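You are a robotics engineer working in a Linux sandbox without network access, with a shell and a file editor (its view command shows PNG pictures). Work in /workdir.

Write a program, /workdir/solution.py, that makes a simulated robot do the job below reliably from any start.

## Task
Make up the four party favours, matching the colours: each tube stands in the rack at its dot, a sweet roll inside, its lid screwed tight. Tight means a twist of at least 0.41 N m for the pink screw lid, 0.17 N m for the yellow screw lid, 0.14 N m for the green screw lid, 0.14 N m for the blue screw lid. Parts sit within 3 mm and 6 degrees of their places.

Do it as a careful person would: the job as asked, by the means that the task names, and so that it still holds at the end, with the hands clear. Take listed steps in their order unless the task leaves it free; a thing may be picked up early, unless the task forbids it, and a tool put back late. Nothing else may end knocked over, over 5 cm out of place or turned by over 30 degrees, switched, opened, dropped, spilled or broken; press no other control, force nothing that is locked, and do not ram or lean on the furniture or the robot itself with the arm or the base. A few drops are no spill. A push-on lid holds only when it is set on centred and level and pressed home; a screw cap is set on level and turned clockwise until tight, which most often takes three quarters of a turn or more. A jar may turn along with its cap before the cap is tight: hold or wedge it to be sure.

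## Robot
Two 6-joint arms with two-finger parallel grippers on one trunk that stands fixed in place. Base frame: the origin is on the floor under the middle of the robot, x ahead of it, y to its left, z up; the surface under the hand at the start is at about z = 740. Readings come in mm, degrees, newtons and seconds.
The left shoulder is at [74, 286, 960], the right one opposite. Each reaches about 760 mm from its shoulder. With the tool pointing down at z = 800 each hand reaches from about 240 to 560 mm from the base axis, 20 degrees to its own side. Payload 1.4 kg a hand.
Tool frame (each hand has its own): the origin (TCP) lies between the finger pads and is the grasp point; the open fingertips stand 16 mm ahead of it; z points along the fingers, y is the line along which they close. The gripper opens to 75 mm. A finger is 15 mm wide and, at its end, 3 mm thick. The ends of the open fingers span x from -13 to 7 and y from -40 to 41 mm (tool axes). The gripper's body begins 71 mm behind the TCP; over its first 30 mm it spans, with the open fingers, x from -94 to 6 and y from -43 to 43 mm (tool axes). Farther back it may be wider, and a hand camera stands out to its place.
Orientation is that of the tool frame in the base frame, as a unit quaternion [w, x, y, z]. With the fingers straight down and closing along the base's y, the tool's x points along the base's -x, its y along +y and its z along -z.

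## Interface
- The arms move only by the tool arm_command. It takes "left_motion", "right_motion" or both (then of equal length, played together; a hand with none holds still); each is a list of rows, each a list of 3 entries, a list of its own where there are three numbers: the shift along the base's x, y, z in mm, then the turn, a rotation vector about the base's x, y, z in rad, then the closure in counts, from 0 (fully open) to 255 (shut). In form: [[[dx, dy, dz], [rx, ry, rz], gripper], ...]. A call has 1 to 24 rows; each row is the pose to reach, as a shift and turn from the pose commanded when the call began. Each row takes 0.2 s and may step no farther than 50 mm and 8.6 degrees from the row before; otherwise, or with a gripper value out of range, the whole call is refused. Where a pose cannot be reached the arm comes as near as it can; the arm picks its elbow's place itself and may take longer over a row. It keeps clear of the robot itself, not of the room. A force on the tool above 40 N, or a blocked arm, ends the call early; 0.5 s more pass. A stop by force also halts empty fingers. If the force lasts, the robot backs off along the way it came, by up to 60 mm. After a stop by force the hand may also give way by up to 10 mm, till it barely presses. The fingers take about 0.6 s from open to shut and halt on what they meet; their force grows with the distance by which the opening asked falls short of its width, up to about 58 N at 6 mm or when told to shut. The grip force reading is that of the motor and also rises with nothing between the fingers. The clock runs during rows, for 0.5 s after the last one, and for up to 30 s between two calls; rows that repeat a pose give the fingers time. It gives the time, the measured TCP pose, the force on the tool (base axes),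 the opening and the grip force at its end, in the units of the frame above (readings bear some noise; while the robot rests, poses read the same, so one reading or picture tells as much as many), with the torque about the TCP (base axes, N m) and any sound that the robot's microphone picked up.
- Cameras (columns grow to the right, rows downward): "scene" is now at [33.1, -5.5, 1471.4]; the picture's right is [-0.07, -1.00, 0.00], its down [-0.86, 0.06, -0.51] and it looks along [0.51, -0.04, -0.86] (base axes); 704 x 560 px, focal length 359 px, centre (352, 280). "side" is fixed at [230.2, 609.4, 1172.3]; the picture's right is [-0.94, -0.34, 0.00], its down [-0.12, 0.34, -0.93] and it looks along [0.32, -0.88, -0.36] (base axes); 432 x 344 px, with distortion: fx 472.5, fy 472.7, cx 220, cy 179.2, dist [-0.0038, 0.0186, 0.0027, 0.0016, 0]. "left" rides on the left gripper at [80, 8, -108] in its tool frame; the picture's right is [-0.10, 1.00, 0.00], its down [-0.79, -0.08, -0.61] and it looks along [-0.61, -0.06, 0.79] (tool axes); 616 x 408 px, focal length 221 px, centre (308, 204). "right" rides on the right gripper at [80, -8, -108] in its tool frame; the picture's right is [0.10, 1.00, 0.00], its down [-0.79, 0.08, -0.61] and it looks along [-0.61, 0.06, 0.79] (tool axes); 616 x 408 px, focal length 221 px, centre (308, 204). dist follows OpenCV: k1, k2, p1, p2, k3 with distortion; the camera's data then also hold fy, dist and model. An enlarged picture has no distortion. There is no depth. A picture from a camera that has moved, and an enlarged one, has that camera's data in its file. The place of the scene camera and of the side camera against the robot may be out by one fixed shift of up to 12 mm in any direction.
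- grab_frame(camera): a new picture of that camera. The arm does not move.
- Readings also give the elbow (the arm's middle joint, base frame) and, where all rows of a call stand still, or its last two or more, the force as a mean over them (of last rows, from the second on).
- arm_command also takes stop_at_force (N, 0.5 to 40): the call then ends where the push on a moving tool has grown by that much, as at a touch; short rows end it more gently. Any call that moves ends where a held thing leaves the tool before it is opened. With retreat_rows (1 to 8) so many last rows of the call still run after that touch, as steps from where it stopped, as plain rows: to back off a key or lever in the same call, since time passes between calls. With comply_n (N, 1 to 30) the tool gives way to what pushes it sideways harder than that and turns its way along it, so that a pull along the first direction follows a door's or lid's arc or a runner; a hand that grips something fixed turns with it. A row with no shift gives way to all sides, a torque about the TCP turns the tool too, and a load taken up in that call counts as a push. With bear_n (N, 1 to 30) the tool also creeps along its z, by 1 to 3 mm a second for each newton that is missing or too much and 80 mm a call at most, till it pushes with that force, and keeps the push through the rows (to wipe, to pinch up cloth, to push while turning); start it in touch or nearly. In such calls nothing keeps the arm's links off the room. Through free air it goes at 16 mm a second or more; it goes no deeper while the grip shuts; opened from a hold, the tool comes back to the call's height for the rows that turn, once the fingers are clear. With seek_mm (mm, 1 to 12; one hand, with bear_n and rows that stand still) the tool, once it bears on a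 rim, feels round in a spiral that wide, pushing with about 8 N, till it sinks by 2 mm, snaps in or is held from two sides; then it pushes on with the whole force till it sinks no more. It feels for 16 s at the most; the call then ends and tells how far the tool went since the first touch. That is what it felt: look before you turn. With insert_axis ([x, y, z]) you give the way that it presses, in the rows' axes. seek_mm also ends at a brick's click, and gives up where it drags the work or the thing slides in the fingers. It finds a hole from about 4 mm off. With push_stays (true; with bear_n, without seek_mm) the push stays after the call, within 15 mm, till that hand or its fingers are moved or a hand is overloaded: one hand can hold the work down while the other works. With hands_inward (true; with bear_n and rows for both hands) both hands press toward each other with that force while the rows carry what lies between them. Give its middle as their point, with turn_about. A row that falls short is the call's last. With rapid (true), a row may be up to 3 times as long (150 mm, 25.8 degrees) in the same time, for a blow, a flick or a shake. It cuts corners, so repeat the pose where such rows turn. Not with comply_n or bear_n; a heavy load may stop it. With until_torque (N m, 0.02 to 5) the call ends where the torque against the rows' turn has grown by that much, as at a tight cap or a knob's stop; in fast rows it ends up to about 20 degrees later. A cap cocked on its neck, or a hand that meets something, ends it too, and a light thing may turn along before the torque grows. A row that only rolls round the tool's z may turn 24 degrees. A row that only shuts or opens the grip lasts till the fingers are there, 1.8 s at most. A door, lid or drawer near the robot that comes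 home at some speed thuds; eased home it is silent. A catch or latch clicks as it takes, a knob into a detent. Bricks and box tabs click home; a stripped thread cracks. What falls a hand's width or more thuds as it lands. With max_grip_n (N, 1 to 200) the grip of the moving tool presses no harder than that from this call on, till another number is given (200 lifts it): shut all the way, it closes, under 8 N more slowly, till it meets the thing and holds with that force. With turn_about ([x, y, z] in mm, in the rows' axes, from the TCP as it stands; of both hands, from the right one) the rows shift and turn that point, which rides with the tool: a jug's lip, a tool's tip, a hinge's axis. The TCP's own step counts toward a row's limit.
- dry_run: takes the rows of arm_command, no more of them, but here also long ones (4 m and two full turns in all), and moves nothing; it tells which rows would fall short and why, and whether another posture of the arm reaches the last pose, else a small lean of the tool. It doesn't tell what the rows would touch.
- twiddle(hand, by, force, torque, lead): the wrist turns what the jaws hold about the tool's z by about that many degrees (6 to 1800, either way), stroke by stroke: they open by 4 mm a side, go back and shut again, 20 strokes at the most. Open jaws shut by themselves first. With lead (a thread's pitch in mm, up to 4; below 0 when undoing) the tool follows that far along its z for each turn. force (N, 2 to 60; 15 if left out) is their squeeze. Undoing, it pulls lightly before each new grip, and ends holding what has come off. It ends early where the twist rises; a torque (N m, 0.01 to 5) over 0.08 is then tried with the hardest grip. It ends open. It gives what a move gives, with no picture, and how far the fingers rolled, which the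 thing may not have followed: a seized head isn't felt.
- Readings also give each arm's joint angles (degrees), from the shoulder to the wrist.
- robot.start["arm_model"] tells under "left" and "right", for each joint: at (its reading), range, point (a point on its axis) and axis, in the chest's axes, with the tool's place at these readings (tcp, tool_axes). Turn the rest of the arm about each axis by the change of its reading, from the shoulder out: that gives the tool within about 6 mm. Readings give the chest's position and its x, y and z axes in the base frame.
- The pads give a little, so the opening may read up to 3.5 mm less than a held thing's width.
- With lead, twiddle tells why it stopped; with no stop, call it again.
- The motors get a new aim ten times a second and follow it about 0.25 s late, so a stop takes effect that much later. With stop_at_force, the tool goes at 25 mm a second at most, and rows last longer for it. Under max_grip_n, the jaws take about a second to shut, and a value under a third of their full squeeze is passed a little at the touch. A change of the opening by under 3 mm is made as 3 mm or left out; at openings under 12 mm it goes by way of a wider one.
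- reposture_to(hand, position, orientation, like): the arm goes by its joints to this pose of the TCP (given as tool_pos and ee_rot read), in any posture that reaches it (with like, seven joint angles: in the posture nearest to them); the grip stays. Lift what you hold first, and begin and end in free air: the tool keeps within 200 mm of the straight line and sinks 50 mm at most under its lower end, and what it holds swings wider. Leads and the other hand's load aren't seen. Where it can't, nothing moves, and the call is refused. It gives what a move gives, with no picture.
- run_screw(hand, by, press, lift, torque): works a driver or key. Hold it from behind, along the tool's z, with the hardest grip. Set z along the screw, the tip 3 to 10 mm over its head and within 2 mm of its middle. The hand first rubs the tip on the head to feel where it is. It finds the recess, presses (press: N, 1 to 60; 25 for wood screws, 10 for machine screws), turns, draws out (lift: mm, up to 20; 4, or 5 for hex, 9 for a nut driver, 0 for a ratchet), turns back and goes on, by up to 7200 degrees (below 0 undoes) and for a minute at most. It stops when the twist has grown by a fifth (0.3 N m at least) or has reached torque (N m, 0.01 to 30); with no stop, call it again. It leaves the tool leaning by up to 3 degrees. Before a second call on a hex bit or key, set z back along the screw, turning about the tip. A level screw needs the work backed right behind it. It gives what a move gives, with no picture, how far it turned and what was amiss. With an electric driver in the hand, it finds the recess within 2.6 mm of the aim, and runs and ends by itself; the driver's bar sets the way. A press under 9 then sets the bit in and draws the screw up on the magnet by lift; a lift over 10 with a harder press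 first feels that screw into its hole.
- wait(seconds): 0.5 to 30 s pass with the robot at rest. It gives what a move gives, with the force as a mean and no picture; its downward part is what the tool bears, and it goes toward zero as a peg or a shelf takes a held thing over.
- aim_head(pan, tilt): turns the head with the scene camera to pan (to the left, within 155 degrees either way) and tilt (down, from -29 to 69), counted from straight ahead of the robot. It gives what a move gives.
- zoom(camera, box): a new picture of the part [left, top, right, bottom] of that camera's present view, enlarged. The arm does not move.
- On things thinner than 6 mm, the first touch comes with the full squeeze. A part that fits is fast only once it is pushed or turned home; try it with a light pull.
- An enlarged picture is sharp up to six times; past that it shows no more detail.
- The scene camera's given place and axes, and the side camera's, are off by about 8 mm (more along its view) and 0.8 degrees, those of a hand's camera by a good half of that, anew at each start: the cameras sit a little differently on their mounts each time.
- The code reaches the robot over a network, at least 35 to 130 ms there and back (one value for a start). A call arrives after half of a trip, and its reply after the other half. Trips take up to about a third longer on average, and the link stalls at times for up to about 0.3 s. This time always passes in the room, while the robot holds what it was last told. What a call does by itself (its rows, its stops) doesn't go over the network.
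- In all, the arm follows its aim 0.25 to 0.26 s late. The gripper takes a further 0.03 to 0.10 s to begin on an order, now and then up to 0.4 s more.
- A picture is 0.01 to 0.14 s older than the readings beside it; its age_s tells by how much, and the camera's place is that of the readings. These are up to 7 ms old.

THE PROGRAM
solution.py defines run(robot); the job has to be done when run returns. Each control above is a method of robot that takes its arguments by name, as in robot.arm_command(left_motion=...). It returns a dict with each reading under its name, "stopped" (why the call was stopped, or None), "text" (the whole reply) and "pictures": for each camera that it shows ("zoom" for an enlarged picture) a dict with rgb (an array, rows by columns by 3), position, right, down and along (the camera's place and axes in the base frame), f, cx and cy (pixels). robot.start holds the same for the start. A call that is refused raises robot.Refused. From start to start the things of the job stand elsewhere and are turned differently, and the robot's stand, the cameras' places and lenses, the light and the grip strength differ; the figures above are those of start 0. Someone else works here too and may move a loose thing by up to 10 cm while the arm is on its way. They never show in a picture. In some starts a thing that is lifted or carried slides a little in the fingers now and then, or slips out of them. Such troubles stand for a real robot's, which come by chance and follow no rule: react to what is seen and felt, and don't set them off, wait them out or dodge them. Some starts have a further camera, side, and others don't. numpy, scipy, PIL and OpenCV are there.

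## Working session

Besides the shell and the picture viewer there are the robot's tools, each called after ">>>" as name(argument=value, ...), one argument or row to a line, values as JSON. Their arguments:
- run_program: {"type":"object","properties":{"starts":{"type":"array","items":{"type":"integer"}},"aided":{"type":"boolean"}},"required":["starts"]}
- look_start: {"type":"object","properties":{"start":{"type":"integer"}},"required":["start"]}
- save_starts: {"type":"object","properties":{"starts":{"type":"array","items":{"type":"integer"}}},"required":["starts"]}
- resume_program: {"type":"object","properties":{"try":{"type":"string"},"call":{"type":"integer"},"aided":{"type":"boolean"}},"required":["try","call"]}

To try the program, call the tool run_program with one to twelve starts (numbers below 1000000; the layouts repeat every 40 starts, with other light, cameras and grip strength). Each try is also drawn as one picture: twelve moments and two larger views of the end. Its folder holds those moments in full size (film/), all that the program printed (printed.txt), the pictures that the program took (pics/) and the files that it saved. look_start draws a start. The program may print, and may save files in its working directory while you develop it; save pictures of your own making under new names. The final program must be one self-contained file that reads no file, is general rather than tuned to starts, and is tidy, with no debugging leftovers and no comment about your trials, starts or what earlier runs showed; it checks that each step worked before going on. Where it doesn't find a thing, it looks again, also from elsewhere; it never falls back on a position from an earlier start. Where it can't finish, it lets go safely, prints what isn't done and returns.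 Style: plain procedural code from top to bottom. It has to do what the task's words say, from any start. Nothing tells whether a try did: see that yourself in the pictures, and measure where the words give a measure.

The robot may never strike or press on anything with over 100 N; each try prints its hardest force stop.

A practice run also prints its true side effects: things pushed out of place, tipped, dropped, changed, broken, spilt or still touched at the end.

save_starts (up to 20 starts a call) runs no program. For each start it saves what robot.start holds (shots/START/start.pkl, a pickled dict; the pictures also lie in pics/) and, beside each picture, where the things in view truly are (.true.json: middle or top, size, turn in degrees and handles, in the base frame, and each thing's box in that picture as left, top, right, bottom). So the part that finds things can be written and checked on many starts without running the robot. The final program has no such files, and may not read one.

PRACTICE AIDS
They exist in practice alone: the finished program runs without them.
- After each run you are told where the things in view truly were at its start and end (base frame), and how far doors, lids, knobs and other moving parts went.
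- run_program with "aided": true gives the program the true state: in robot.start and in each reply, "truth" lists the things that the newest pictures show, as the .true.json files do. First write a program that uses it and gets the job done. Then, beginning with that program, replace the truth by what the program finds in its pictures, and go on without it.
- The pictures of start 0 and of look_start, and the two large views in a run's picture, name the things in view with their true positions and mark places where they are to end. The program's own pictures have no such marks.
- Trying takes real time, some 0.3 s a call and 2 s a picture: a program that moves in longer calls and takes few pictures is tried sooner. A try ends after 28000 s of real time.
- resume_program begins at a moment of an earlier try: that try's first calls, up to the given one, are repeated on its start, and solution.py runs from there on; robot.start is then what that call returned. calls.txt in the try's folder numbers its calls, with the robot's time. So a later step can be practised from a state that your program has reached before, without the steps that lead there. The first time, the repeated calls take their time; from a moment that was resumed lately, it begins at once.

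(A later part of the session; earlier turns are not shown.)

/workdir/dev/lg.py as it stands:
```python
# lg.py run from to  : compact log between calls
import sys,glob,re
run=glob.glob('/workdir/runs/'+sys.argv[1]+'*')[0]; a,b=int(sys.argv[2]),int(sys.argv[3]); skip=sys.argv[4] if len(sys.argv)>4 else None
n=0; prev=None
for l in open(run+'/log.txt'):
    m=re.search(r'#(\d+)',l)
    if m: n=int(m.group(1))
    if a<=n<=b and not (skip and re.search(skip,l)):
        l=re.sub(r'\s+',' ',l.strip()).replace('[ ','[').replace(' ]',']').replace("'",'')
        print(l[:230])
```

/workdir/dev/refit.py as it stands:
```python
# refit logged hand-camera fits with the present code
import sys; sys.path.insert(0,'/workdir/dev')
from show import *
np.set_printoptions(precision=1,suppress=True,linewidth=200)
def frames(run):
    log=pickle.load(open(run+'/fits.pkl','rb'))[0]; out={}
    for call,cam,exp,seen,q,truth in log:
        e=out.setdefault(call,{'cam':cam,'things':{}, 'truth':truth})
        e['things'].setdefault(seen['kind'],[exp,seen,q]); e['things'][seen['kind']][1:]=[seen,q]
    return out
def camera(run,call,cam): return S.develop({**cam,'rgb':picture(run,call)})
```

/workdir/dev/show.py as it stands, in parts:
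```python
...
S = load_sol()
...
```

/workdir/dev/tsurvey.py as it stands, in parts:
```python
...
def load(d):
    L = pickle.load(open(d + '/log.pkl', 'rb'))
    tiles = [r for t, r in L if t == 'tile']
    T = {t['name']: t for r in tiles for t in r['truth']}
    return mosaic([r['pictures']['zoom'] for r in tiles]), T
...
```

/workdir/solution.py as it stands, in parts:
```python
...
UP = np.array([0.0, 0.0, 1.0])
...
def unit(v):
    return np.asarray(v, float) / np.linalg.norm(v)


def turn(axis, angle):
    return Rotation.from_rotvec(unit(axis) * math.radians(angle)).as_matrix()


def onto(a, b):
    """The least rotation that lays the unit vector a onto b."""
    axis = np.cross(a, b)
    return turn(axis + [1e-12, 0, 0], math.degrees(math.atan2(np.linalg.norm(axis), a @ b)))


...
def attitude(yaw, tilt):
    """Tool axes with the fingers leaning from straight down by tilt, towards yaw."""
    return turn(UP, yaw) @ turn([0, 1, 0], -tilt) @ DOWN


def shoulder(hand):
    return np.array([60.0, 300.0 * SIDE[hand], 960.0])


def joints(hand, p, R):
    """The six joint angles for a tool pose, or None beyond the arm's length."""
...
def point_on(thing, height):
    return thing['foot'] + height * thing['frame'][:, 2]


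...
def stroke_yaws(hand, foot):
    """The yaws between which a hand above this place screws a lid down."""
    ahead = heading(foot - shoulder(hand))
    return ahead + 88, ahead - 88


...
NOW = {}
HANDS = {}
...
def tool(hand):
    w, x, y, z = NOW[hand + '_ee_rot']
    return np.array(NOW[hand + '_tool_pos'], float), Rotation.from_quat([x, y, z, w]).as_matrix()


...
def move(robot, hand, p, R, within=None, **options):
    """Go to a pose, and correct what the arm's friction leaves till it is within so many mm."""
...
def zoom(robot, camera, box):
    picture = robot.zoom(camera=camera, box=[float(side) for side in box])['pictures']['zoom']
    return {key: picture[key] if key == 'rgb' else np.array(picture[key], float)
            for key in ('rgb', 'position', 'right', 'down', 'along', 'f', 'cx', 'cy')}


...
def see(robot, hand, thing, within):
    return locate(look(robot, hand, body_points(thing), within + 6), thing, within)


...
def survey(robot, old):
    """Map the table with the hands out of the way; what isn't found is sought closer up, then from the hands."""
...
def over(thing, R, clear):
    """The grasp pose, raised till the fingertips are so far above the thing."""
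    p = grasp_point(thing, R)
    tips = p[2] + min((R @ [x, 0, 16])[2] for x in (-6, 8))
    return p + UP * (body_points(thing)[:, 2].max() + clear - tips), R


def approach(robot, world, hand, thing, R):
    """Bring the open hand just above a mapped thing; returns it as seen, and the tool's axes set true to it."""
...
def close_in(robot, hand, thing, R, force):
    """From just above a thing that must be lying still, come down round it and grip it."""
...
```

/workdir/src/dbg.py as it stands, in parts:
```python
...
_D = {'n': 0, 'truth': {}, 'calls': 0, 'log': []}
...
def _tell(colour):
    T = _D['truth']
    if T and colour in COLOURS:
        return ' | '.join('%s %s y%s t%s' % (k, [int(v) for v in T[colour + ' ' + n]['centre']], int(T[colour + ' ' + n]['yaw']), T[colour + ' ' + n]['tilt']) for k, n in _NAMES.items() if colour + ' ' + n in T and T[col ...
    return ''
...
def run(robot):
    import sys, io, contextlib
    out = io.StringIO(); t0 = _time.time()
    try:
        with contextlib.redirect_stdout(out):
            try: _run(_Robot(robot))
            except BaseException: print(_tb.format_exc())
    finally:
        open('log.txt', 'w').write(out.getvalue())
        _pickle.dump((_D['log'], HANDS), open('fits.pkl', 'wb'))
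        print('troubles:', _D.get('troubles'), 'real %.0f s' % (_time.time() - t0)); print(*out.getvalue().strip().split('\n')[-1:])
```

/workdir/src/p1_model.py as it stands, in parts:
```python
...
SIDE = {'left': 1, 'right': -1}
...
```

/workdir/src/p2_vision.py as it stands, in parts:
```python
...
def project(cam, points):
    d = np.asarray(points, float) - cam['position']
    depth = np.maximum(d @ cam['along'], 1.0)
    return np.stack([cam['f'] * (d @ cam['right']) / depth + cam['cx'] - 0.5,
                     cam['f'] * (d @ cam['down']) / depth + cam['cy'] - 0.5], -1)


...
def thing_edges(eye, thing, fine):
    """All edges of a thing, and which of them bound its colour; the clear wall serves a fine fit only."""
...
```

```bash
cd /workdir/dev && python3 lg.py 018_start46 131 900 '^ *(#|fit|both|>)' | cut -c1-170 | sed 's/drift.*rack//' ; cat > resume.py <<'E'
# resume.py run probe.py : build solution.py = src + dbg + state + probe
import sys, pickle, glob, numpy as np
run=glob.glob('/workdir/runs/'+sys.argv[1]+'*')[0]
H=pickle.load(open(run+'/fits.pkl','rb'))[1]
src=''.join(open(f).read() for f in sorted(glob.glob('/workdir/src/p[1-9]_*.py')))
state='''

def _restore(robot):
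    NOW.update(robot.start)
    for hand, mount, shift in %r:
        HANDS[hand] = {'closure': 0, 'load': None, 'width': 0, 'origin': None, 'beside': False, 'mount': np.array(mount), 'shift': np.zeros(3)}
    NOW.update(robot.wait(seconds=0.5))
    NOW['scene'] = robot.grab_frame(camera='scene')['pictures']['scene']
''' % [(h, H[h]['mount'].round(3).tolist(), H[h]['shift'].round(1).tolist()) for h in H]
open('/workdir/solution.py','w').write(src+state+open(sys.argv[2]).read()+open('/workdir/src/dbg.py').read())
E
cat > probe.py <<'E'
def pressed(hand, p, R, force, k2=400., k3=400.):
    across = unit(np.cross(UP, p - shoulder(hand)))
    for pivot, k in ((np.array(NOW[hand + '_elbow']), k3), (shoulder(hand), k2)):
        spin = turn(across, math.degrees(force * np.linalg.norm((p - pivot)[:2]) / 1000 / k))
        p, R = pivot + spin @ (p - pivot), spin @ R
    return p, R
def run(robot):
    _restore(robot); _D['most'] = 9
    world = survey(robot, None); hand = 'left'
    favour = world['parts']['pink']['capped']
    first, last = stroke_yaws(hand, favour['foot'])
    seen, R = approach(robot, world, hand, favour, attitude(last, 0))
    for yaw in np.linspace(last, first, 5):
        R = onto(UP, seen['frame'][:, 2]) @ attitude(yaw, 0)
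        move(robot, hand, *over(seen, R, 10)); seen = see(robot, hand, seen, 15)
        print('VIEW', yaw, point_on(seen, 87), np.degrees(seen['frame'][:2, 2]))
    seen = close_in(robot, hand, seen, R, 40)
    def tell(tag):
        robot.zoom(camera='scene', box=[200., 200., 500., 400.]); p1, R1 = tool(hand)
        print('PRESS', tag, 'dp', p1 - p, 'dr', np.degrees(Rotation.from_matrix(R1 @ R.T).as_rotvec()), 'F', np.array(NOW[hand + '_wrist_force']), 'dq', np.array(NOW[hand + '_joint angles']) - q, _tell('pink'))
    def raw(pose):
        d = [(pose[0] - p).tolist(), Rotation.from_matrix(pose[1] @ R.T).as_rotvec().tolist(), 255]
        NOW.update(robot.arm_command(left_motion=[d] * 4))
    for tag in ('z6', 'z12', 'c10', 'c20', 'c30'):
        p, R = tool(hand); q = np.array(NOW[hand + '_joint angles']); n = float(tag[1:])
        pose = (p + n * R[:, 2], R) if tag[0] == 'z' else pressed(hand, p, R, n)
        print('CMD', tag, pose[0] - p, np.degrees(Rotation.from_matrix(pose[1] @ R.T).as_rotvec()), joints(hand, *pose) - joints(hand, p, R))
        raw(pose); tell(tag)
        raw((2 * p - pose[0], R @ pose[1].T @ R)); tell('off')
E
python3 resume.py 018_start46 probe.py
```

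```text
SURVEY #221  [657.2 -109.5] p:capped[433 -123] y:lid[477 -30],roll[378 -242],tube[528 133] g:
true pink lid [466, -171, 761] y36 t87 | roll [443, -135, 756] y31 t86 | tube [444, -138, 759] y-131 t87
STEP pink left room 29 capped -> rack [627.4 -15. 748.] tilt 50
TROUBLE #226 the pink capped isnt where it was
the pink capped isnt where it was; looking again
SURVEY #243  [657.9 -109.4] p:capped[435 -119] y:lid[477 -30],roll[378 -242],tube[528 133] g:
true pink lid [466, -171, 761] y36 t87 | roll [443, -135, 756] y31 t86 | tube [444, -138, 759] y-131 t87
STEP yellow left room 22 tube -> None [405. 30. 740.] tilt 20
SURVEY #281  [657.9 -110.] p:capped[415 195] y:lid[477 -30],roll[378 -242],tube[411 33] g:lid[4
true pink lid [466, -171, 761] y36 t87 | roll [443, -135, 756] y31 t86 | tube [444, -138, 759] y-131 t87
STEP yellow right room 42 roll -> tube [411.6 33.7 770.] tilt 20
SURVEY #325  [658.1 -109.9] p:capped[417 196] y:lid[477 -30],filled[412 33] g:lid[456 -264],rol
true pink lid [466, -171, 761] y36 t87 | roll [443, -135, 756] y31 t86 | tube [444, -138, 759] y-131 t87
true yellow lid [479, -33, 749] y151 t0 | roll [414, 34, 782] y-165 t0 | tube [412, 33, 785] y28 t0
STEP yellow left room 17 lid -> filled [412.3 33.8 820.] tilt 20
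SURVEY #367  [657.7 -112.1] p:capped[434 -125] y:capped[409 33] g:lid[456 -266],roll[542 -68],t
true pink lid [466, -171, 761] y36 t87 | roll [443, -135, 756] y31 t86 | tube [444, -138, 759] y-131 t87
true yellow lid [410, 34, 829] y128 t0 | roll [407, 34, 782] y-168 t0 | tube [410, 34, 785] y28 t0
STEP yellow left room 8 screw
SURVEY #509  [658.1 -113.8] p:capped[433 -126] y:capped[409 31] g:lid[456 -267],roll[542 -69]
true pink lid [466, -171, 761] y36 t87 | roll [443, -135, 756] y31 t86 | tube [444, -138, 759] y-131 t87
true yellow lid [411, 34, 824] y-71 t0 | roll [408, 34, 782] y174 t0 | tube [411, 34, 785] y9 t0
STEP yellow right room 28 capped -> rack [648.1 -82.4 748.] tilt 50
SURVEY #556 ed[646 -80] g:lid[456 -266],roll[542 -68],
true pink lid [466, -171, 761] y36 t87 | roll [443, -135, 756] y31 t86 | tube [444, -138, 759] y-131 t87
true yellow lid [655, -83, 832] y-95 t0 | roll [652, -82, 790] y150 t0 | tube [655, -83, 793] y-15 t0
STEP green right room 20 roll -> tube [410.2 111.8 770.] tilt 30
SURVEY #601 ed[647 -78] g:lid[456 -264],filled[410 1
true pink lid [466, -171, 761] y36 t87 | roll [443, -135, 756] y31 t86 | tube [444, -138, 759] y-131 t87
true yellow lid [655, -83, 832] y-95 t0 | roll [652, -82, 790] y150 t0 | tube [655, -83, 793] y-15 t0
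true green lid [458, -271, 749] y-114 t0 | roll [410, 115, 782] y-122 t0 | tube [411, 115, 785] y-50 t0
STEP green right room 23 lid -> filled [410.2 113.7 820.] tilt 30
SURVEY #646 ed[647 -79] g:capped[410 111] b:lid[412 -
true pink lid [466, -171, 761] y36 t87 | roll [443, -135, 756] y31 t86 | tube [444, -138, 759] y-131 t87
true yellow lid [655, -83, 832] y-95 t0 | roll [652, -82, 790] y150 t0 | tube [655, -83, 793] y-15 t0
true green lid [412, 112, 829] y-66 t0 | roll [412, 112, 782] y-121 t0 | tube [412, 112, 785] y-49 t0
STEP green left room 8 screw
SURVEY #766 ed[647 -79] g:capped[407 109] b:lid[412 -15
true pink lid [466, -171, 761] y36 t87 | roll [443, -135, 756] y31 t86 | tube [444, -138, 759] y-131 t87
true yellow lid [655, -83, 832] y-95 t0 | roll [652, -82, 790] y150 t0 | tube [655, -83, 793] y-15 t0
true green lid [408, 112, 824] y-18 t0 | roll [407, 114, 782] y106 t0 | tube [408, 112, 785] y179 t0
STEP green right room 19 capped -> rack [669.9 -144. 748.] tilt 58
TROUBLE #780 the brown rack isnt where it was
the brown rack isnt where it was; looking again
SURVEY #807 ed[647 -78] g:capped[415 116] b:lid[413 
true pink lid [466, -171, 761] y36 t87 | roll [443, -135, 756] y31 t86 | tube [444, -138, 759] y-131 t87
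true yellow lid [655, -83, 832] y-95 t0 | roll [652, -82, 790] y150 t0 | tube [655, -83, 793] y-15 t0
true green lid [415, 118, 824] y-18 t0 | roll [414, 120, 782] y106 t0 | tube [415, 118, 785] y179 t0
STEP green right room 19 capped -> rack [670.2 -143.1 748.] tilt 58
TROUBLE #821 the brown rack isnt where it was
Traceback (most recent call last):
File "solution.py", line 1364, in run
try: _run(_Robot(robot))
~~~~^^^^^^^^^^^^^^^
File "solution.py", line 1280, in run
transfer(robot, world, plan)
~~~~~~~~^^^^^^^^^^^^^^^^^^^^
File "solution.py", line 1096, in transfer
put(robot, hand, bring_over(robot, world, plan), plan[end])
~~~~~~~~~~^^^^^^^^^^^^^^^^^^^^
File "solution.py", line 1299, in <lambda>
_G[name] = lambda *a, **k: f(orig, *a, **k)
~^^^^^^^^^^^^^^^
File "solution.py", line 1351, in _say
print( >, _name); return orig(*a, **k)
~~~~^^^^^^^^^
File "solution.py", line 1039, in bring_over
seen = sight_both(robot, hand, as_read(hand, target), 30 if target[kind] == rack else 40)
File "solution.py", line 1299, in <lambda>
_G[name] = lambda *a, **k: f(orig, *a, **k)
~^^^^^^^^^^^^^^^
File "solution.py", line 1336, in _
r = orig(*a); print( both:, (held(a[1])[foot] - socket(r, held(a[1])[colour])[0]) @ r[frame]); return r
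File "solution.py", line 1012, in sight_both
return locate(cam, target, within)
File "solution.py", line 839, in locate
require(match > 0.25 and quality > 0.35, f"the {thing[colour]} {thing[kind]} isnt where it was")
~~~~~~~^^^^^^^^^^^^^^^^^^^^^^^^^^^^^^^^^^^^^^^^^^^^^^^^^^^^^^^^^^^^^^^^^^^^^^^^^^^^^^^^^^^^^^^^^^^^^^
File "solution.py", line 1299, in <lambda>
_G[name] = lambda *a, **k: f(orig, *a, **k)
~^^^^^^^^^^^^^^^
File "solution.py", line 1356, in _
if len(_D.get(troubles, [])) > _D.get(most, 4): raise KeyboardInterrupt
^^^^^^^^^^^^^^^^^^^^^^^
KeyboardInterrupt
```

>>> resume_program(
  try="018_start46",
  call=96,
  aided=true,
)

```text
start 46: the program ran to its end; ended at 145 s after 7 calls; force stops 0; side effects: none; picture: runs/019_start46/film.png
truly, at the start (base frame, mm): brown favour rack middle [665.0, -114.0, 757.0], turned -73.0 degrees; pink banded tube middle [386.0, 2.0, 785.0], turned -10.0 degrees; pink sweet roll middle [530.0, -237.0, 778.0], turned -15.0 degrees; yellow banded tube middle [532.0, 134.0, 785.0], turned 16.0 degrees; yellow sweet roll middle [379.0, -250.0, 778.0], turned 161.0 degrees; green banded tube middle [411.0, 115.0, 785.0], turned -50.0 degrees; green sweet roll middle [546.0, -69.0, 778.0], turned -146.0 degrees; blue banded tube middle [553.0, 76.0, 785.0], turned -98.0 degrees; blue sweet roll middle [515.0, -304.0, 778.0], turned 64.0 degrees; pink screw lid middle [493.0, -177.0, 749.0], turned -79.0 degrees; yellow screw lid middle [479.0, -33.0, 749.0], turned 151.0 degrees; green screw lid middle [458.0, -271.0, 749.0], turned -114.0 degrees; blue screw lid middle [418.0, -153.0, 749.0], turned 24.0 degrees; pink soap box middle [458.0, 210.0, 756.0], turned -90.0 degrees; blue yo-yo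 box middle [443.0, 305.0, 758.0], turned -90.0 degrees; green crayon box middle [563.0, 275.0, 753.0], turned -90.0 degrees
truly, at the end (base frame, mm): brown favour rack middle [665.0, -114.0, 757.0], turned -73.0 degrees; pink banded tube middle [387.0, 3.0, 785.0], turned -9.0 degrees; pink sweet roll middle [388.0, 5.0, 782.0], turned 21.0 degrees; yellow banded tube middle [532.0, 134.0, 785.0], turned 16.0 degrees; yellow sweet roll middle [379.0, -250.0, 778.0], turned 161.0 degrees; green banded tube middle [411.0, 115.0, 785.0], turned -50.0 degrees; green sweet roll middle [546.0, -69.0, 778.0], turned -146.0 degrees; blue banded tube middle [553.0, 76.0, 785.0], turned -98.0 degrees; blue sweet roll middle [515.0, -304.0, 778.0], turned 64.0 degrees; pink screw lid middle [387.0, 3.0, 829.0], turned -56.0 degrees; yellow screw lid middle [479.0, -33.0, 749.0], turned 151.0 degrees; green screw lid middle [458.0, -271.0, 749.0], turned -114.0 degrees; blue screw lid middle [418.0, -153.0, 749.0], turned 24.0 degrees; pink soap box middle [458.0, 210.0, 756.0], turned -90.0 degrees; blue yo-yo box middle [443.0, 305.0, 758.0], turned -90.0 degrees; green crayon box middle [563.0, 275.0, 753.0], turned -90.0 degrees
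truly, parts that move: brown shipping box right bottom flap turns from 90 (shut) to 0 (open) degrees: -0 at the start, -0 to -0 on the way, -0 at the end; brown shipping box back bottom flap turns from 90 (shut) to 0 (open) degrees: 0 at the start, 0 to 0 on the way, 0 at the end
troubles: None real 10 s
KeyError: 'left'
```

```bash
cd /workdir/dev && python3 - <<'E'
s=open('resume.py').read()
s=s.replace("    NOW['scene'] =","    robot.start['pictures'] = {h: robot.grab_frame(camera=h)['pictures'][h] for h in SIDE}\n    NOW['scene'] =")
open('resume.py','w').write(s)
s=open('../src/dbg.py').read()
s=s.replace("            except BaseException: print(_tb.format_exc())","            except KeyboardInterrupt: print('too many troubles')\n            except Exception: print(_tb.format_exc())")
open('../src/dbg.py','w').write(s)
E
python3 resume.py 018_start46 probe.py; python3 lg.py 018_start46 203 220 | cut -c1-200
```

```text
#203 333.8 r n5 [419.9 -77.9 904.4] err [29.6 -82.2 48.9] 2.2 j6 117 F [-3.6 -2. 0.] Tz -0.02 -0.01 gap 40.0 54.2 right hand out of reach, approached as far as the arm can: row 1 (row 1: joint 6 at it
> lower_till_touch
#204 337.2 r n14 [419.8 -77.2 865.5] err [-0.1 0.7 1.1] 0.0 j6 117 F [0.1 -0.6 0.2] Tz 0.01 0.01 gap 40.0 53.9 {stop_at_force: 6}
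> let_go
#205 338.4 r n2 [419.7 -77.4 865.2] err [-0.1 -0.2 -0.3] 0.0 j6 117 F [-0.5 -0.3 0.6] Tz 0.03 -0.02 gap 55.1 0.0
#206 340.0 r n5 [419.5 -78.4 907.] err [-0.2 -1. -1.] 0.0 j6 117 F [0.3 0.3 -1.2] Tz 0.02 0.01 gap 55.1 0.0
#207 344.9 r n21 [250.9 -429.6 1018.4] err [0.9 0.4 -1.6] 0.3 j6 -28 F [2.2 -0.3 1.8] Tz 0.0 0.02 gap 55.1 0.0
#216 353.9 r n12 [259.4 -147.2 1001.2] err [-0.6 2.8 1.2] 0.3 j6 31 F [-0.1 -0.4 -0.4] Tz 0.04 0.04 gap 55.1 0.0
#218 357.1 r n12 [249.6 -432.4 1020.3] err [-0.4 -2.4 0.3] 0.4 j6 -29 F [2.8 -0.1 0.6] Tz -0.01 0.0 gap 55.1 0.1
#219 360.3 l n12 [257.6 152.5 1000.] err [-2.4 2.5 0.] 0.1 j6 31 F [1.1 -0.1 0.3] Tz -0.07 -0.01 gap 62.6 0.1
```

>>> resume_program(
  try="018_start46",
  call=96,
  aided=true,
)

```text
start 46: the program ran to its end; ended at 180 s after 45 calls; force stops 0; side effects: favour lid pink is still touched; picture: runs/020_start46/film.png
truly, at the start (base frame, mm): brown favour rack middle [665.0, -114.0, 757.0], turned -73.0 degrees; pink banded tube middle [386.0, 2.0, 785.0], turned -10.0 degrees; pink sweet roll middle [530.0, -237.0, 778.0], turned -15.0 degrees; yellow banded tube middle [532.0, 134.0, 785.0], turned 16.0 degrees; yellow sweet roll middle [379.0, -250.0, 778.0], turned 161.0 degrees; green banded tube middle [411.0, 115.0, 785.0], turned -50.0 degrees; green sweet roll middle [546.0, -69.0, 778.0], turned -146.0 degrees; blue banded tube middle [553.0, 76.0, 785.0], turned -98.0 degrees; blue sweet roll middle [515.0, -304.0, 778.0], turned 64.0 degrees; pink screw lid middle [493.0, -177.0, 749.0], turned -79.0 degrees; yellow screw lid middle [479.0, -33.0, 749.0], turned 151.0 degrees; green screw lid middle [458.0, -271.0, 749.0], turned -114.0 degrees; blue screw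 lid middle [418.0, -153.0, 749.0], turned 24.0 degrees; pink soap box middle [458.0, 210.0, 756.0], turned -90.0 degrees; blue yo-yo box middle [443.0, 305.0, 758.0], turned -90.0 degrees; green crayon box middle [563.0, 275.0, 753.0], turned -90.0 degrees
truly, at the end (base frame, mm): brown favour rack middle [665.0, -114.0, 757.0], turned -73.0 degrees; pink banded tube middle [389.0, 5.0, 785.0], turned -9.0 degrees; pink sweet roll middle [389.0, 7.0, 782.0], turned 22.0 degrees; yellow banded tube middle [532.0, 134.0, 785.0], turned 16.0 degrees; yellow sweet roll middle [379.0, -250.0, 778.0], turned 161.0 degrees; green banded tube middle [411.0, 115.0, 785.0], turned -50.0 degrees; green sweet roll middle [546.0, -69.0, 778.0], turned -146.0 degrees; blue banded tube middle [553.0, 76.0, 785.0], turned -98.0 degrees; blue sweet roll middle [515.0, -304.0, 778.0], turned 64.0 degrees; pink screw lid middle [389.0, 4.0, 829.0], turned -55.0 degrees; yellow screw lid middle [479.0, -33.0, 749.0], turned 151.0 degrees; green screw lid middle [458.0, -271.0, 749.0], turned -114.0 degrees; blue screw lid middle [418.0, -153.0, 749.0], turned 24.0 degrees; pink soap box middle [458.0, 210.0, 756.0], turned -90.0 degrees; blue yo-yo box middle [443.0, 305.0, 758.0], turned -90.0 degrees; green crayon box middle [563.0, 275.0, 753.0], turned -90.0 degrees
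truly, parts that move: brown shipping box back bottom flap turns from 90 (shut) to 0 (open) degrees: 0 at the start, 0 to 0 on the way, 0 at the end; brown shipping box back wall turns from 90 (shut) to 0 (open) degrees: 178 at the start, 178 to 178 on the way, 178 at the end; brown shipping box right bottom flap turns from 90 (shut) to 0 (open) degrees: -0 at the start, -0 to -0 on the way, -0 at the end
troubles: None real 56 s
PRESS off dp [-1.4 -1.  -0.2] dr [-0.1 -0.1 -0.3] F [ 2.7 -0.6  1.2] dq [ 0.2 -0.1  0.   0.3 -0.2 -0.1  0. ] lid [389, 4, 829] y-55 t0 | roll [389, 7, 782] y22 t1 | tube [389, 5, 785] y-9 t0
```

```bash
cd /workdir/dev && grep -E 'VIEW|PRESS|CMD' ../runs/020_start46/log.txt | sed 's/  */ /g; s/| roll.*| tube/| tube/' | cut -c1-210;  python3 lg.py 018_start46 165 202 'fit' | cut -c1-150 | sed 's/err.*j6/j6/' | tail -42
```

```text
VIEW -128.85663662603216 [382.3 -5.6 829.1] [0.5 2.7]
VIEW -84.85663662603216 [383.9 -4. 828.9] [0.4 2.9]
VIEW -40.856636626032156 [384.2 -3.7 830.1] [0.1 2.9]
VIEW 3.143363373967844 [385.4 -4.1 830.9] [-0.2 2.8]
VIEW 47.14336337396785 [386.6 -3.9 831.5] [-0.2 2.7]
CMD z6 [-0. -0.3 -6. ] [0. 0. 0.] [ 0. 0.5 0.6 -1.1 0. 0. ]
PRESS z6 dp [-0.9 -0.5 -1.3] dr [-0.3 0.2 -0.1] F [ 3.6 -0.6 8.7] dq [ 0. 0. 0. 0.4 -0.4 -0.4 0. ] lid [388, 2, 829] y-55 t1 | tube [388, 2, 785] y-9 t1
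PRESS off dp [-0.5 -0.6 0.3] dr [-0.4 -0. 0. ] F [-0.2 -0.6 1. ] dq [ 0. -0.2 0. 0.4 -0.3 -0.3 0. ] lid [389, 2, 830] y-55 t1 | tube [388, 3, 786] y-9 t1
CMD z12 [ -0. -0.7 -12. ] [0. 0. 0.] [ 0.1 1. 1.1 -2.1 0. 0.1]
PRESS z12 dp [-0.7 0.4 -3.3] dr [-0.2 0.3 0. ] F [ 2.4 0.8 16.4] dq [-0.1 0.1 0. 0.6 -0.7 -0.3 0. ] lid [389, 3, 829] y-55 t1 | tube [388, 2, 785] y-9 t1
PRESS off dp [ 0.5 1.2 -0.2] dr [-0.3 0.1 0. ] F [ 2.6 -1.7 0.9] dq [-0.3 -0.2 0. 0.5 -0.4 -0.3 -0.2] lid [389, 3, 829] y-55 t1 | tube [388, 3, 785] y-9 t1
CMD c10 [-2.5 2.3 -6.4] [ 0.7 0.7 -0. ] [-0. 0.6 0.4 -0. 0.1 -0. ]
PRESS c10 dp [-0.2 1.2 -1.5] dr [0. 0. 0.1] F [ 1.8 -1.4 7.4] dq [-0.1 0. 0. 0.3 -0.3 -0.1 0. ] lid [388, 3, 829] y-55 t1 | tube [388, 3, 785] y-9 t1
PRESS off dp [0.2 1.8 0.9] dr [0.2 0.1 0.2] F [-1.8 0.2 0. ] dq [-0.1 -0.1 0. -0.1 0.4 0.1 0. ] lid [388, 4, 830] y-55 t1 | tube [388, 4, 786] y-9 t1
CMD c20 [ -5. 4.6 -12.7] [ 1.3 1.5 -0. ] [-0. 1.3 0.8 -0.1 0.2 -0. ]
PRESS c20 dp [-2. 0.3 -3.9] dr [ 0.1 0.4 -0. ] F [ 2.5 -0.5 15. ] dq [ 0. 0.3 0. 0.5 -0.5 -0.3 0. ] lid [388, 5, 829] y-55 t1 | tube [387, 5, 785] y-9 t1
PRESS off dp [ 0.6 -0.1 -1.1] dr [ 0.2 -0.1 0. ] F [ 1.9 -1. 2.7] dq [ 0. 0.2 0. -0.1 -0.1 0.1 0. ] lid [390, 5, 829] y-55 t1 | tube [389, 5, 785] y-9 t1
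CMD c30 [ -7.6 6.9 -18.9] [ 2. 2.2 -0. ] [-0. 1.9 1.1 -0.1 0.3 -0. ]
PRESS c30 dp [-3. 1.1 -4.9] dr [-0.2 0.7 -0.1] F [ 1.1 2.4 21.7] dq [-0.1 0.2 0. 0.8 -0.6 -0.6 -0.2] lid [389, 5, 829] y-55 t0 | tube [389, 5, 785] y-9 t0
PRESS off dp [-1.4 -1. -0.2] dr [-0.1 -0.1 -0.3] F [ 2.7 -0.6 1.2] dq [ 0.2 -0.1 0. 0.3 -0.2 -0.1 0. ] lid [389, 4, 829] y-55 t0 | tube [389, 5, 785] y-9 t0
#165 281.3 r n3 [420.3 -181.5 953.2] j6 40 F [1.2 0.6 0.] Tz 0.08 -0.04 gap 40.3 53.9
#166 282.5 r n3 [420.1 -182.2 952.8] j6 47 F [1.7 0.6 0.9] Tz 0.04 -0.02 gap 40.3 54.0
#167 283.7 r n3 [419.8 -181.1 952.6] j6 53 F [-4.3 -1.7 -1.9] Tz 0.03 -0.06 gap 40.3 54.2
#168 284.9 r n3 [420. -181.3 952.9] j6 60 F [1.7 1.3 1.4] Tz 0.05 -0.02 gap 40.3 53.7
#169 286.1 r n3 [420.4 -181.1 952.8] j6 66 F [2.2 1.5 0.7] Tz 0.06 -0.04 gap 40.3 53.9
#170 287.3 r n3 [419.9 -181. 951.8] j6 73 F [2.1 0.7 0.7] Tz 0.02 -0.02 gap 40.3 54.1
#171 288.5 r n3 [419.7 -180.9 952.] j6 80 F [3.1 0.3 1.1] Tz 0.11 -0.02 gap 40.3 54.0
#172 289.8 r n3 [419.7 -181.1 953.1] j6 87 F [2.9 0.6 -0.1] Tz 0.03 -0.04 gap 40.3 54.3
#173 291.0 r n3 [419.8 -180.1 953.1] j6 94 F [1.2 0.1 0.3] Tz 0.07 -0.05 gap 40.3 53.9
#174 292.2 r n3 [419.7 -181.4 953.2] j6 101 F [2.2 1.5 0.9] Tz 0.05 -0.01 gap 40.3 53.8
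#175 293.4 r n2 [424. -182. 953.1] j6 101 F [2.2 0.9 -0.4] Tz 0.07 0.0 gap 55.4 0.1
#176 297.6 r n18 [422.3 -182.6 952.3] j6 28 F [-2.4 -0.5 -0.6] Tz -0.03 -0.01 gap 55.4 0.0
#178 298.8 r n2 [417.1 -179.2 952.7] j6 28 F [2.2 0.1 0.7] Tz -0.02 -0.04 gap 55.4 0.0
#179 300.2 r n3 [417.1 -178.8 952.5] j6 28 F [0.2 -1.2 0.2] Tz -0.01 0.04 gap 40.0 54.0 {max_grip_n: 200}
#180 301.5 r n3 [417.4 -179.2 952.8] j6 34 F [-0.9 -0.3 -0.2] Tz 0.11 -0.1 gap 40.0 54.0
#181 302.7 r n3 [417. -178.6 952.8] j6 37 F [4.4 0.9 0.] Tz 0.04 0.01 gap 40.0 54.1
#182 303.9 r n3 [416.5 -180.2 952.2] j6 43 F [-1.9 0.1 -0.2] Tz 0.08 -0.04 gap 40.0 54.2
#183 305.1 r n3 [417.1 -178.7 952.5] j6 49 F [-3.8 -0.7 0.2] Tz 0.07 -0.03 gap 40.0 53.6
#184 306.3 r n3 [417.3 -179. 952.] j6 56 F [1. 1.4 0.6] Tz 0.03 -0.02 gap 40.0 53.9
#185 307.5 r n3 [417.3 -179. 952.1] j6 62 F [1.1 0.6 0.2] Tz 0.05 -0.05 gap 40.0 54.0
#186 308.7 r n3 [416.3 -178.6 952.3] j6 69 F [4.3 -0.5 0.2] Tz 0.0 -0.02 gap 40.0 54.3
#187 310.0 r n3 [417.2 -178.8 952.4] j6 76 F [2.2 0.9 -0.5] Tz 0.05 0.0 gap 40.0 54.0
#188 311.2 r n3 [415.8 -178.9 952.7] j6 82 F [-3.9 -0.9 -0.1] Tz 0.13 -0.14 gap 40.0 53.7
#189 312.4 r n3 [415.4 -179.9 952.6] j6 85 F [3.2 -0.2 1.4] Tz 0.23 -0.18 gap 40.0 54.4
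#190 313.6 r n3 [415.5 -178.6 952.1] j6 87 F [0.1 -1. 0.5] Tz 0.31 -0.26 gap 40.0 54.1
#191 314.8 r n3 [416.2 -178.9 952.7] j6 90 F [1.7 -1.2 0.9] Tz 0.37 -0.3 gap 40.0 53.9
#192 316.0 r n3 [415.8 -178.9 952.6] j6 92 F [0.5 -0.9 -0.6] Tz 0.45 -0.37 gap 40.0 53.9
#193 317.2 r n3 [415.5 -178.9 952.2] j6 95 F [2.7 -0.9 1.2] Tz 0.51 -0.43 gap 40.0 54.2
#194 318.4 r n3 [416.3 -178.4 952.1] j6 97 F [1.1 -1.6 0.5] Tz 0.62 -0.51 gap 40.0 53.8
#195 319.6 r n3 [415.8 -179.4 952.4] j6 100 F [-3.5 -2.9 -0.9] Tz 0.64 -0.61 gap 40.0 54.1
> release_side
#196 320.9 l n2 [408.5 -185.2 887.6] j6 1 F [-1. 1.4 1.4] Tz -0.03 0.01 gap 62.6 0.2
#197 322.3 l n4 [367.1 -129.8 885.] j6 1 F [0.9 -1.4 -1.8] Tz -0.02 0.02 gap 62.6 0.1
#198 325.5 l n13 [273.4 3.6 1001.8] j6 0 F [-1.7 1.4 -0.2] Tz -0.01 0.03 gap 62.6 0.1
#199 329.7 l n18 [250.9 427.6 1021.6] j6 -28 F [1.7 1.8 0.] Tz 0.02 0.0 gap 62.6 0.1
> stand_on_table
#200 331.7 r n13 [419. -86.8 909.9] j6 117 F [-3.2 -0.9 0.2] Tz -0.01 0.02 gap 40.0 54.1 right hand out of reach, approached 
#201 332.7 r n7 [419.3 -82.4 907.9] j6 117 F [-2.1 -2.3 0.2] Tz 0.0 0.03 gap 40.0 54.2 right hand out of reach, approached as
```

```bash
cd /workdir/dev && python3 lg.py 018_start46 778 780 | cut -c1-150;python3 lg.py 018_start46 521 553 '^ *(fit.*capped|>)' | cut -c1-125 | sed 's/ lid \[.*//'; python3 show.py 018_start46 2 0.8 780 523 780p 531
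```

```text
#778 1235.7 r n22 [662.7 -141.8 980.] err [-0. 0.1 0.7] 0.8 j6 -35 F [9.5 0.3 1.4] Tz -0.06 -0.01 gap 40.0 36.2
#779 1237.5 r n6 [668.2 -142.1 908.4] err [0.7 -1.5 2.6] 0.2 j6 -36 F [6.2 -0.2 0.] Tz 0.02 0.04 gap 40.0 35.9
fit #780 green capped m0.71 q0.83 [672.1 -136.2 816.2] moved [1. -0.2 0.1] lean [-0.4 -0.1] lid 75.5 lid [671, -135, 892] y-6 t3 | roll [667, -134, 85
fit #780 brown rack m0.01 q0.71 [673. -114.2 747.9] moved [-1.9 -4.5 1.] lean [-1.9 0.2]
fit #780 brown rack m0.03 q0.70 [673. -114.3 748.] moved [-1.8 0.9 -0.2] lean [-1.9 0.2]
TROUBLE #780 the brown rack isnt where it was
the brown rack isnt where it was; looking again
> put_down
#521 843.6 r n4 [646.2 -74.1 903.1] err [0.2 -0.7 -1.1] 0.5 j6 -2 F [-6.5 -2.9 -0.2] Tz -0.02 0.04 gap 40.3 33.0
fit #522 brown rack m0.23 q0.97 [671.5 -112.4 747.4] moved [4. 5.2 -3.8] lean [-1.6 0.1]
fit #522 brown rack m0.37 q0.99 [671.5 -112.4 747.4] moved [0. 0. -0.] lean [-1.6 0.1]
both: [-11. -6.8 29.7]
#523 845.4 r n4 [650.4 -77.9 886.8] err [-1.5 -0.2 -1.7] 0.4 j6 -3 F [2.7 1.3 -0.5] Tz 0.01 0.0 gap 40.3 32.8
#524 847.2 r n6 [654.2 -82.6 887.2] err [0.6 -0.2 1.7] 0.4 j6 -4 F [-2.4 -0.9 -0.5] Tz -0.03 0.02 gap 40.3 31.9
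fit #525 brown rack m0.38 q0.84 [670.6 -113.4 747.6] moved [-0.9 -0.9 0.2] lean [-1.7 0.2]
both: [-0.1 1.4 13.7]
#526 849.4 r n6 [654. -82.5 878.6] err [0.7 0.5 0.6] 0.4 j6 -3 F [-0.6 0.1 0.] Tz 0.0 0.0 gap 40.3 32.2
fit #527 brown rack m0.51 q0.79 [670.4 -113.4 747.9] moved [-1.1 1.8 0.1] lean [-1.6 0.3]
both: [0.2 0.9 4.9]
#528 851.5 r n6 [652.1 -83. 875.8] err [-1.3 -0.4 -2.4] 0.3 j6 -3 F [1.1 0.9 0.4] Tz -0.01 0.0 gap 40.3 32.0
fit #529 brown rack m0.63 q0.76 [669.9 -113.4 748.1] moved [-0.5 0. 0.2] lean [-1.6 0.3]
both: [-0.4 -0.3 1.]
#530 853.6 r n6 [652. -83.3 881.8] err [1.4 0.7 2.6] 0.4 j6 -4 F [-1.7 -0.7 0.] Tz -0.05 0.03 gap 40.3 32.5
fit #531 brown rack m0.43 q0.80 [670.3 -113.9 748.1] moved [-0.6 1.3 -0.2] lean [-1.6 0.3]
both: [-0.5 1. 7.9]
#532 855.7 r n6 [652.3 -83.4 877.3] err [-0.7 -0.1 -1.2] 0.3 j6 -4 F [0.3 0.9 0.4] Tz -0.04 -0.02 gap 40.3 32.8
fit #533 brown rack m0.60 q0.79 [669.9 -113.5 747.9] moved [-0.4 0.3 -0.3] lean [-1.5 0.3]
both: [0.6 -0.6 3.6]
#534 857.8 r n6 [652.6 -83.7 869.2] err [0. -0.2 2.5] 0.2 j6 -4 F [-1.2 -0.3 2.7] Tz -0.02 0.03 gap 40.3 32.1
fit #535 brown rack m0.63 q0.79 [669.3 -113.2 747.1] moved [-0.7 0.5 1.2] lean [-1.6 0.3]
both: [1.2 0.2 -3.7]
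#536 860.7 r n10 [658.3 -81.5 850.1] err [5.1 2.3 3.2] 1.5 j6 -4 F [-0.1 0.3 1.] Tz -0.01 0.0 gap 40.0 32.6
fit #537 brown rack m0.63 q0.78 [668.5 -114.2 747.7] moved [-1.7 0.9 0.4] lean [-1.6 0.4]
both: [1.1 -1.4 -22.8]
#538 862.2 r n2 [656.9 -82.2 848.1] err [-1.4 -0.7 -2.] 0.4 j6 -4 F [0.6 -0.5 0.1] Tz 0.0 -0.04 gap 55.1 0.0
#539 863.8 r n5 [654.8 -81.9 889.9] err [-2.1 0.3 -4.7] 0.8 j6 -4 F [0.2 0.2 -1.3] Tz 0.02 0.01 gap 55.1 0.0
#540 865.4 r n5 [655.7 -83.2 933.1] err [0.9 -1.3 3.2] 0.2 j6 -4 F [-3.4 -0.8 -1.8] Tz 0.0 0.0 gap 55.1 0.1
#541 870.5 r n22 [250.3 -429.5 1017.9] err [0.3 0.5 -2.1] 0.3 j6 -29 F [1.8 -1. 1.1] Tz 0.01 0.01 gap 55.1 0.1
#550 879.1 r n12 [256.8 -152.4 1000.8] err [-3.2 -2.4 0.8] 0.6 j6 31 F [0.4 0.7 0.6] Tz 0.03 0.04 gap 55.1 0.1
#552 882.2 r n12 [254.5 -428.7 1020.] err [4.5 1.3 0.] 0.5 j6 -28 F [1.9 -0.5 0.4] Tz 0.01 0.02 gap 55.1 0.0
#553 883.3 r n2 [248.3 -430.8 1020.5] err [-1.7 -0.8 0.5] 0.2 j6 -29 F [1.4 0.6 -0.1] Tz 0.02 0.01 gap 55.1 0.1Traceback (most recent call last):
  File "/workdir/dev/show.py", line 23, in <module>
    im = picture(run, c)[:, :, ::-1].copy()
         ~~~~~~~^^^^^^^^
  File "/workdir/dev/show.py", line 15, in picture
    return cv2.imread(zoom_files(run)[call])[:, :, ::-1].copy()
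                      ~~~~~~~~~~~~~~~^^^^^^
KeyError: 523
```

View /workdir/dev/m.png

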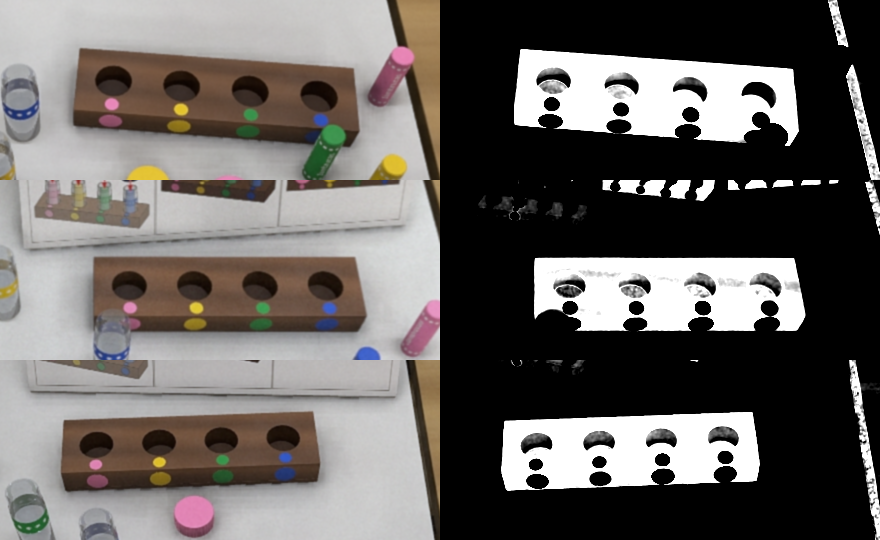

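```bash
cd /workdir/dev && cat > t7.py <<'E'
from refit import *
run='/workdir/runs/018_start46'; F=frames(run); rows=[]
for call in (780,522):
    e=F[call]; cam=camera(run,call,e['cam']); im=cam['rgb'][:,:,::-1].copy()
    for u in S.project(cam,S.thing_edges(cam['position'],e['things']['rack'][1],True)[0]): cv2.circle(im,tuple(int(v) for v in np.clip(u,-9999,9999)),1,(0,0,255),-1)
    rows.append(np.hstack([im,cv2.cvtColor((cam['brown']*255).astype(np.uint8),cv2.COLOR_GRAY2BGR)]))
cv2.imwrite('m.png',cv2.resize(np.vstack(rows),None,fx=.85,fy=.85,interpolation=cv2.INTER_AREA))
E
python3 t7.py
```

```text
(no output)
```

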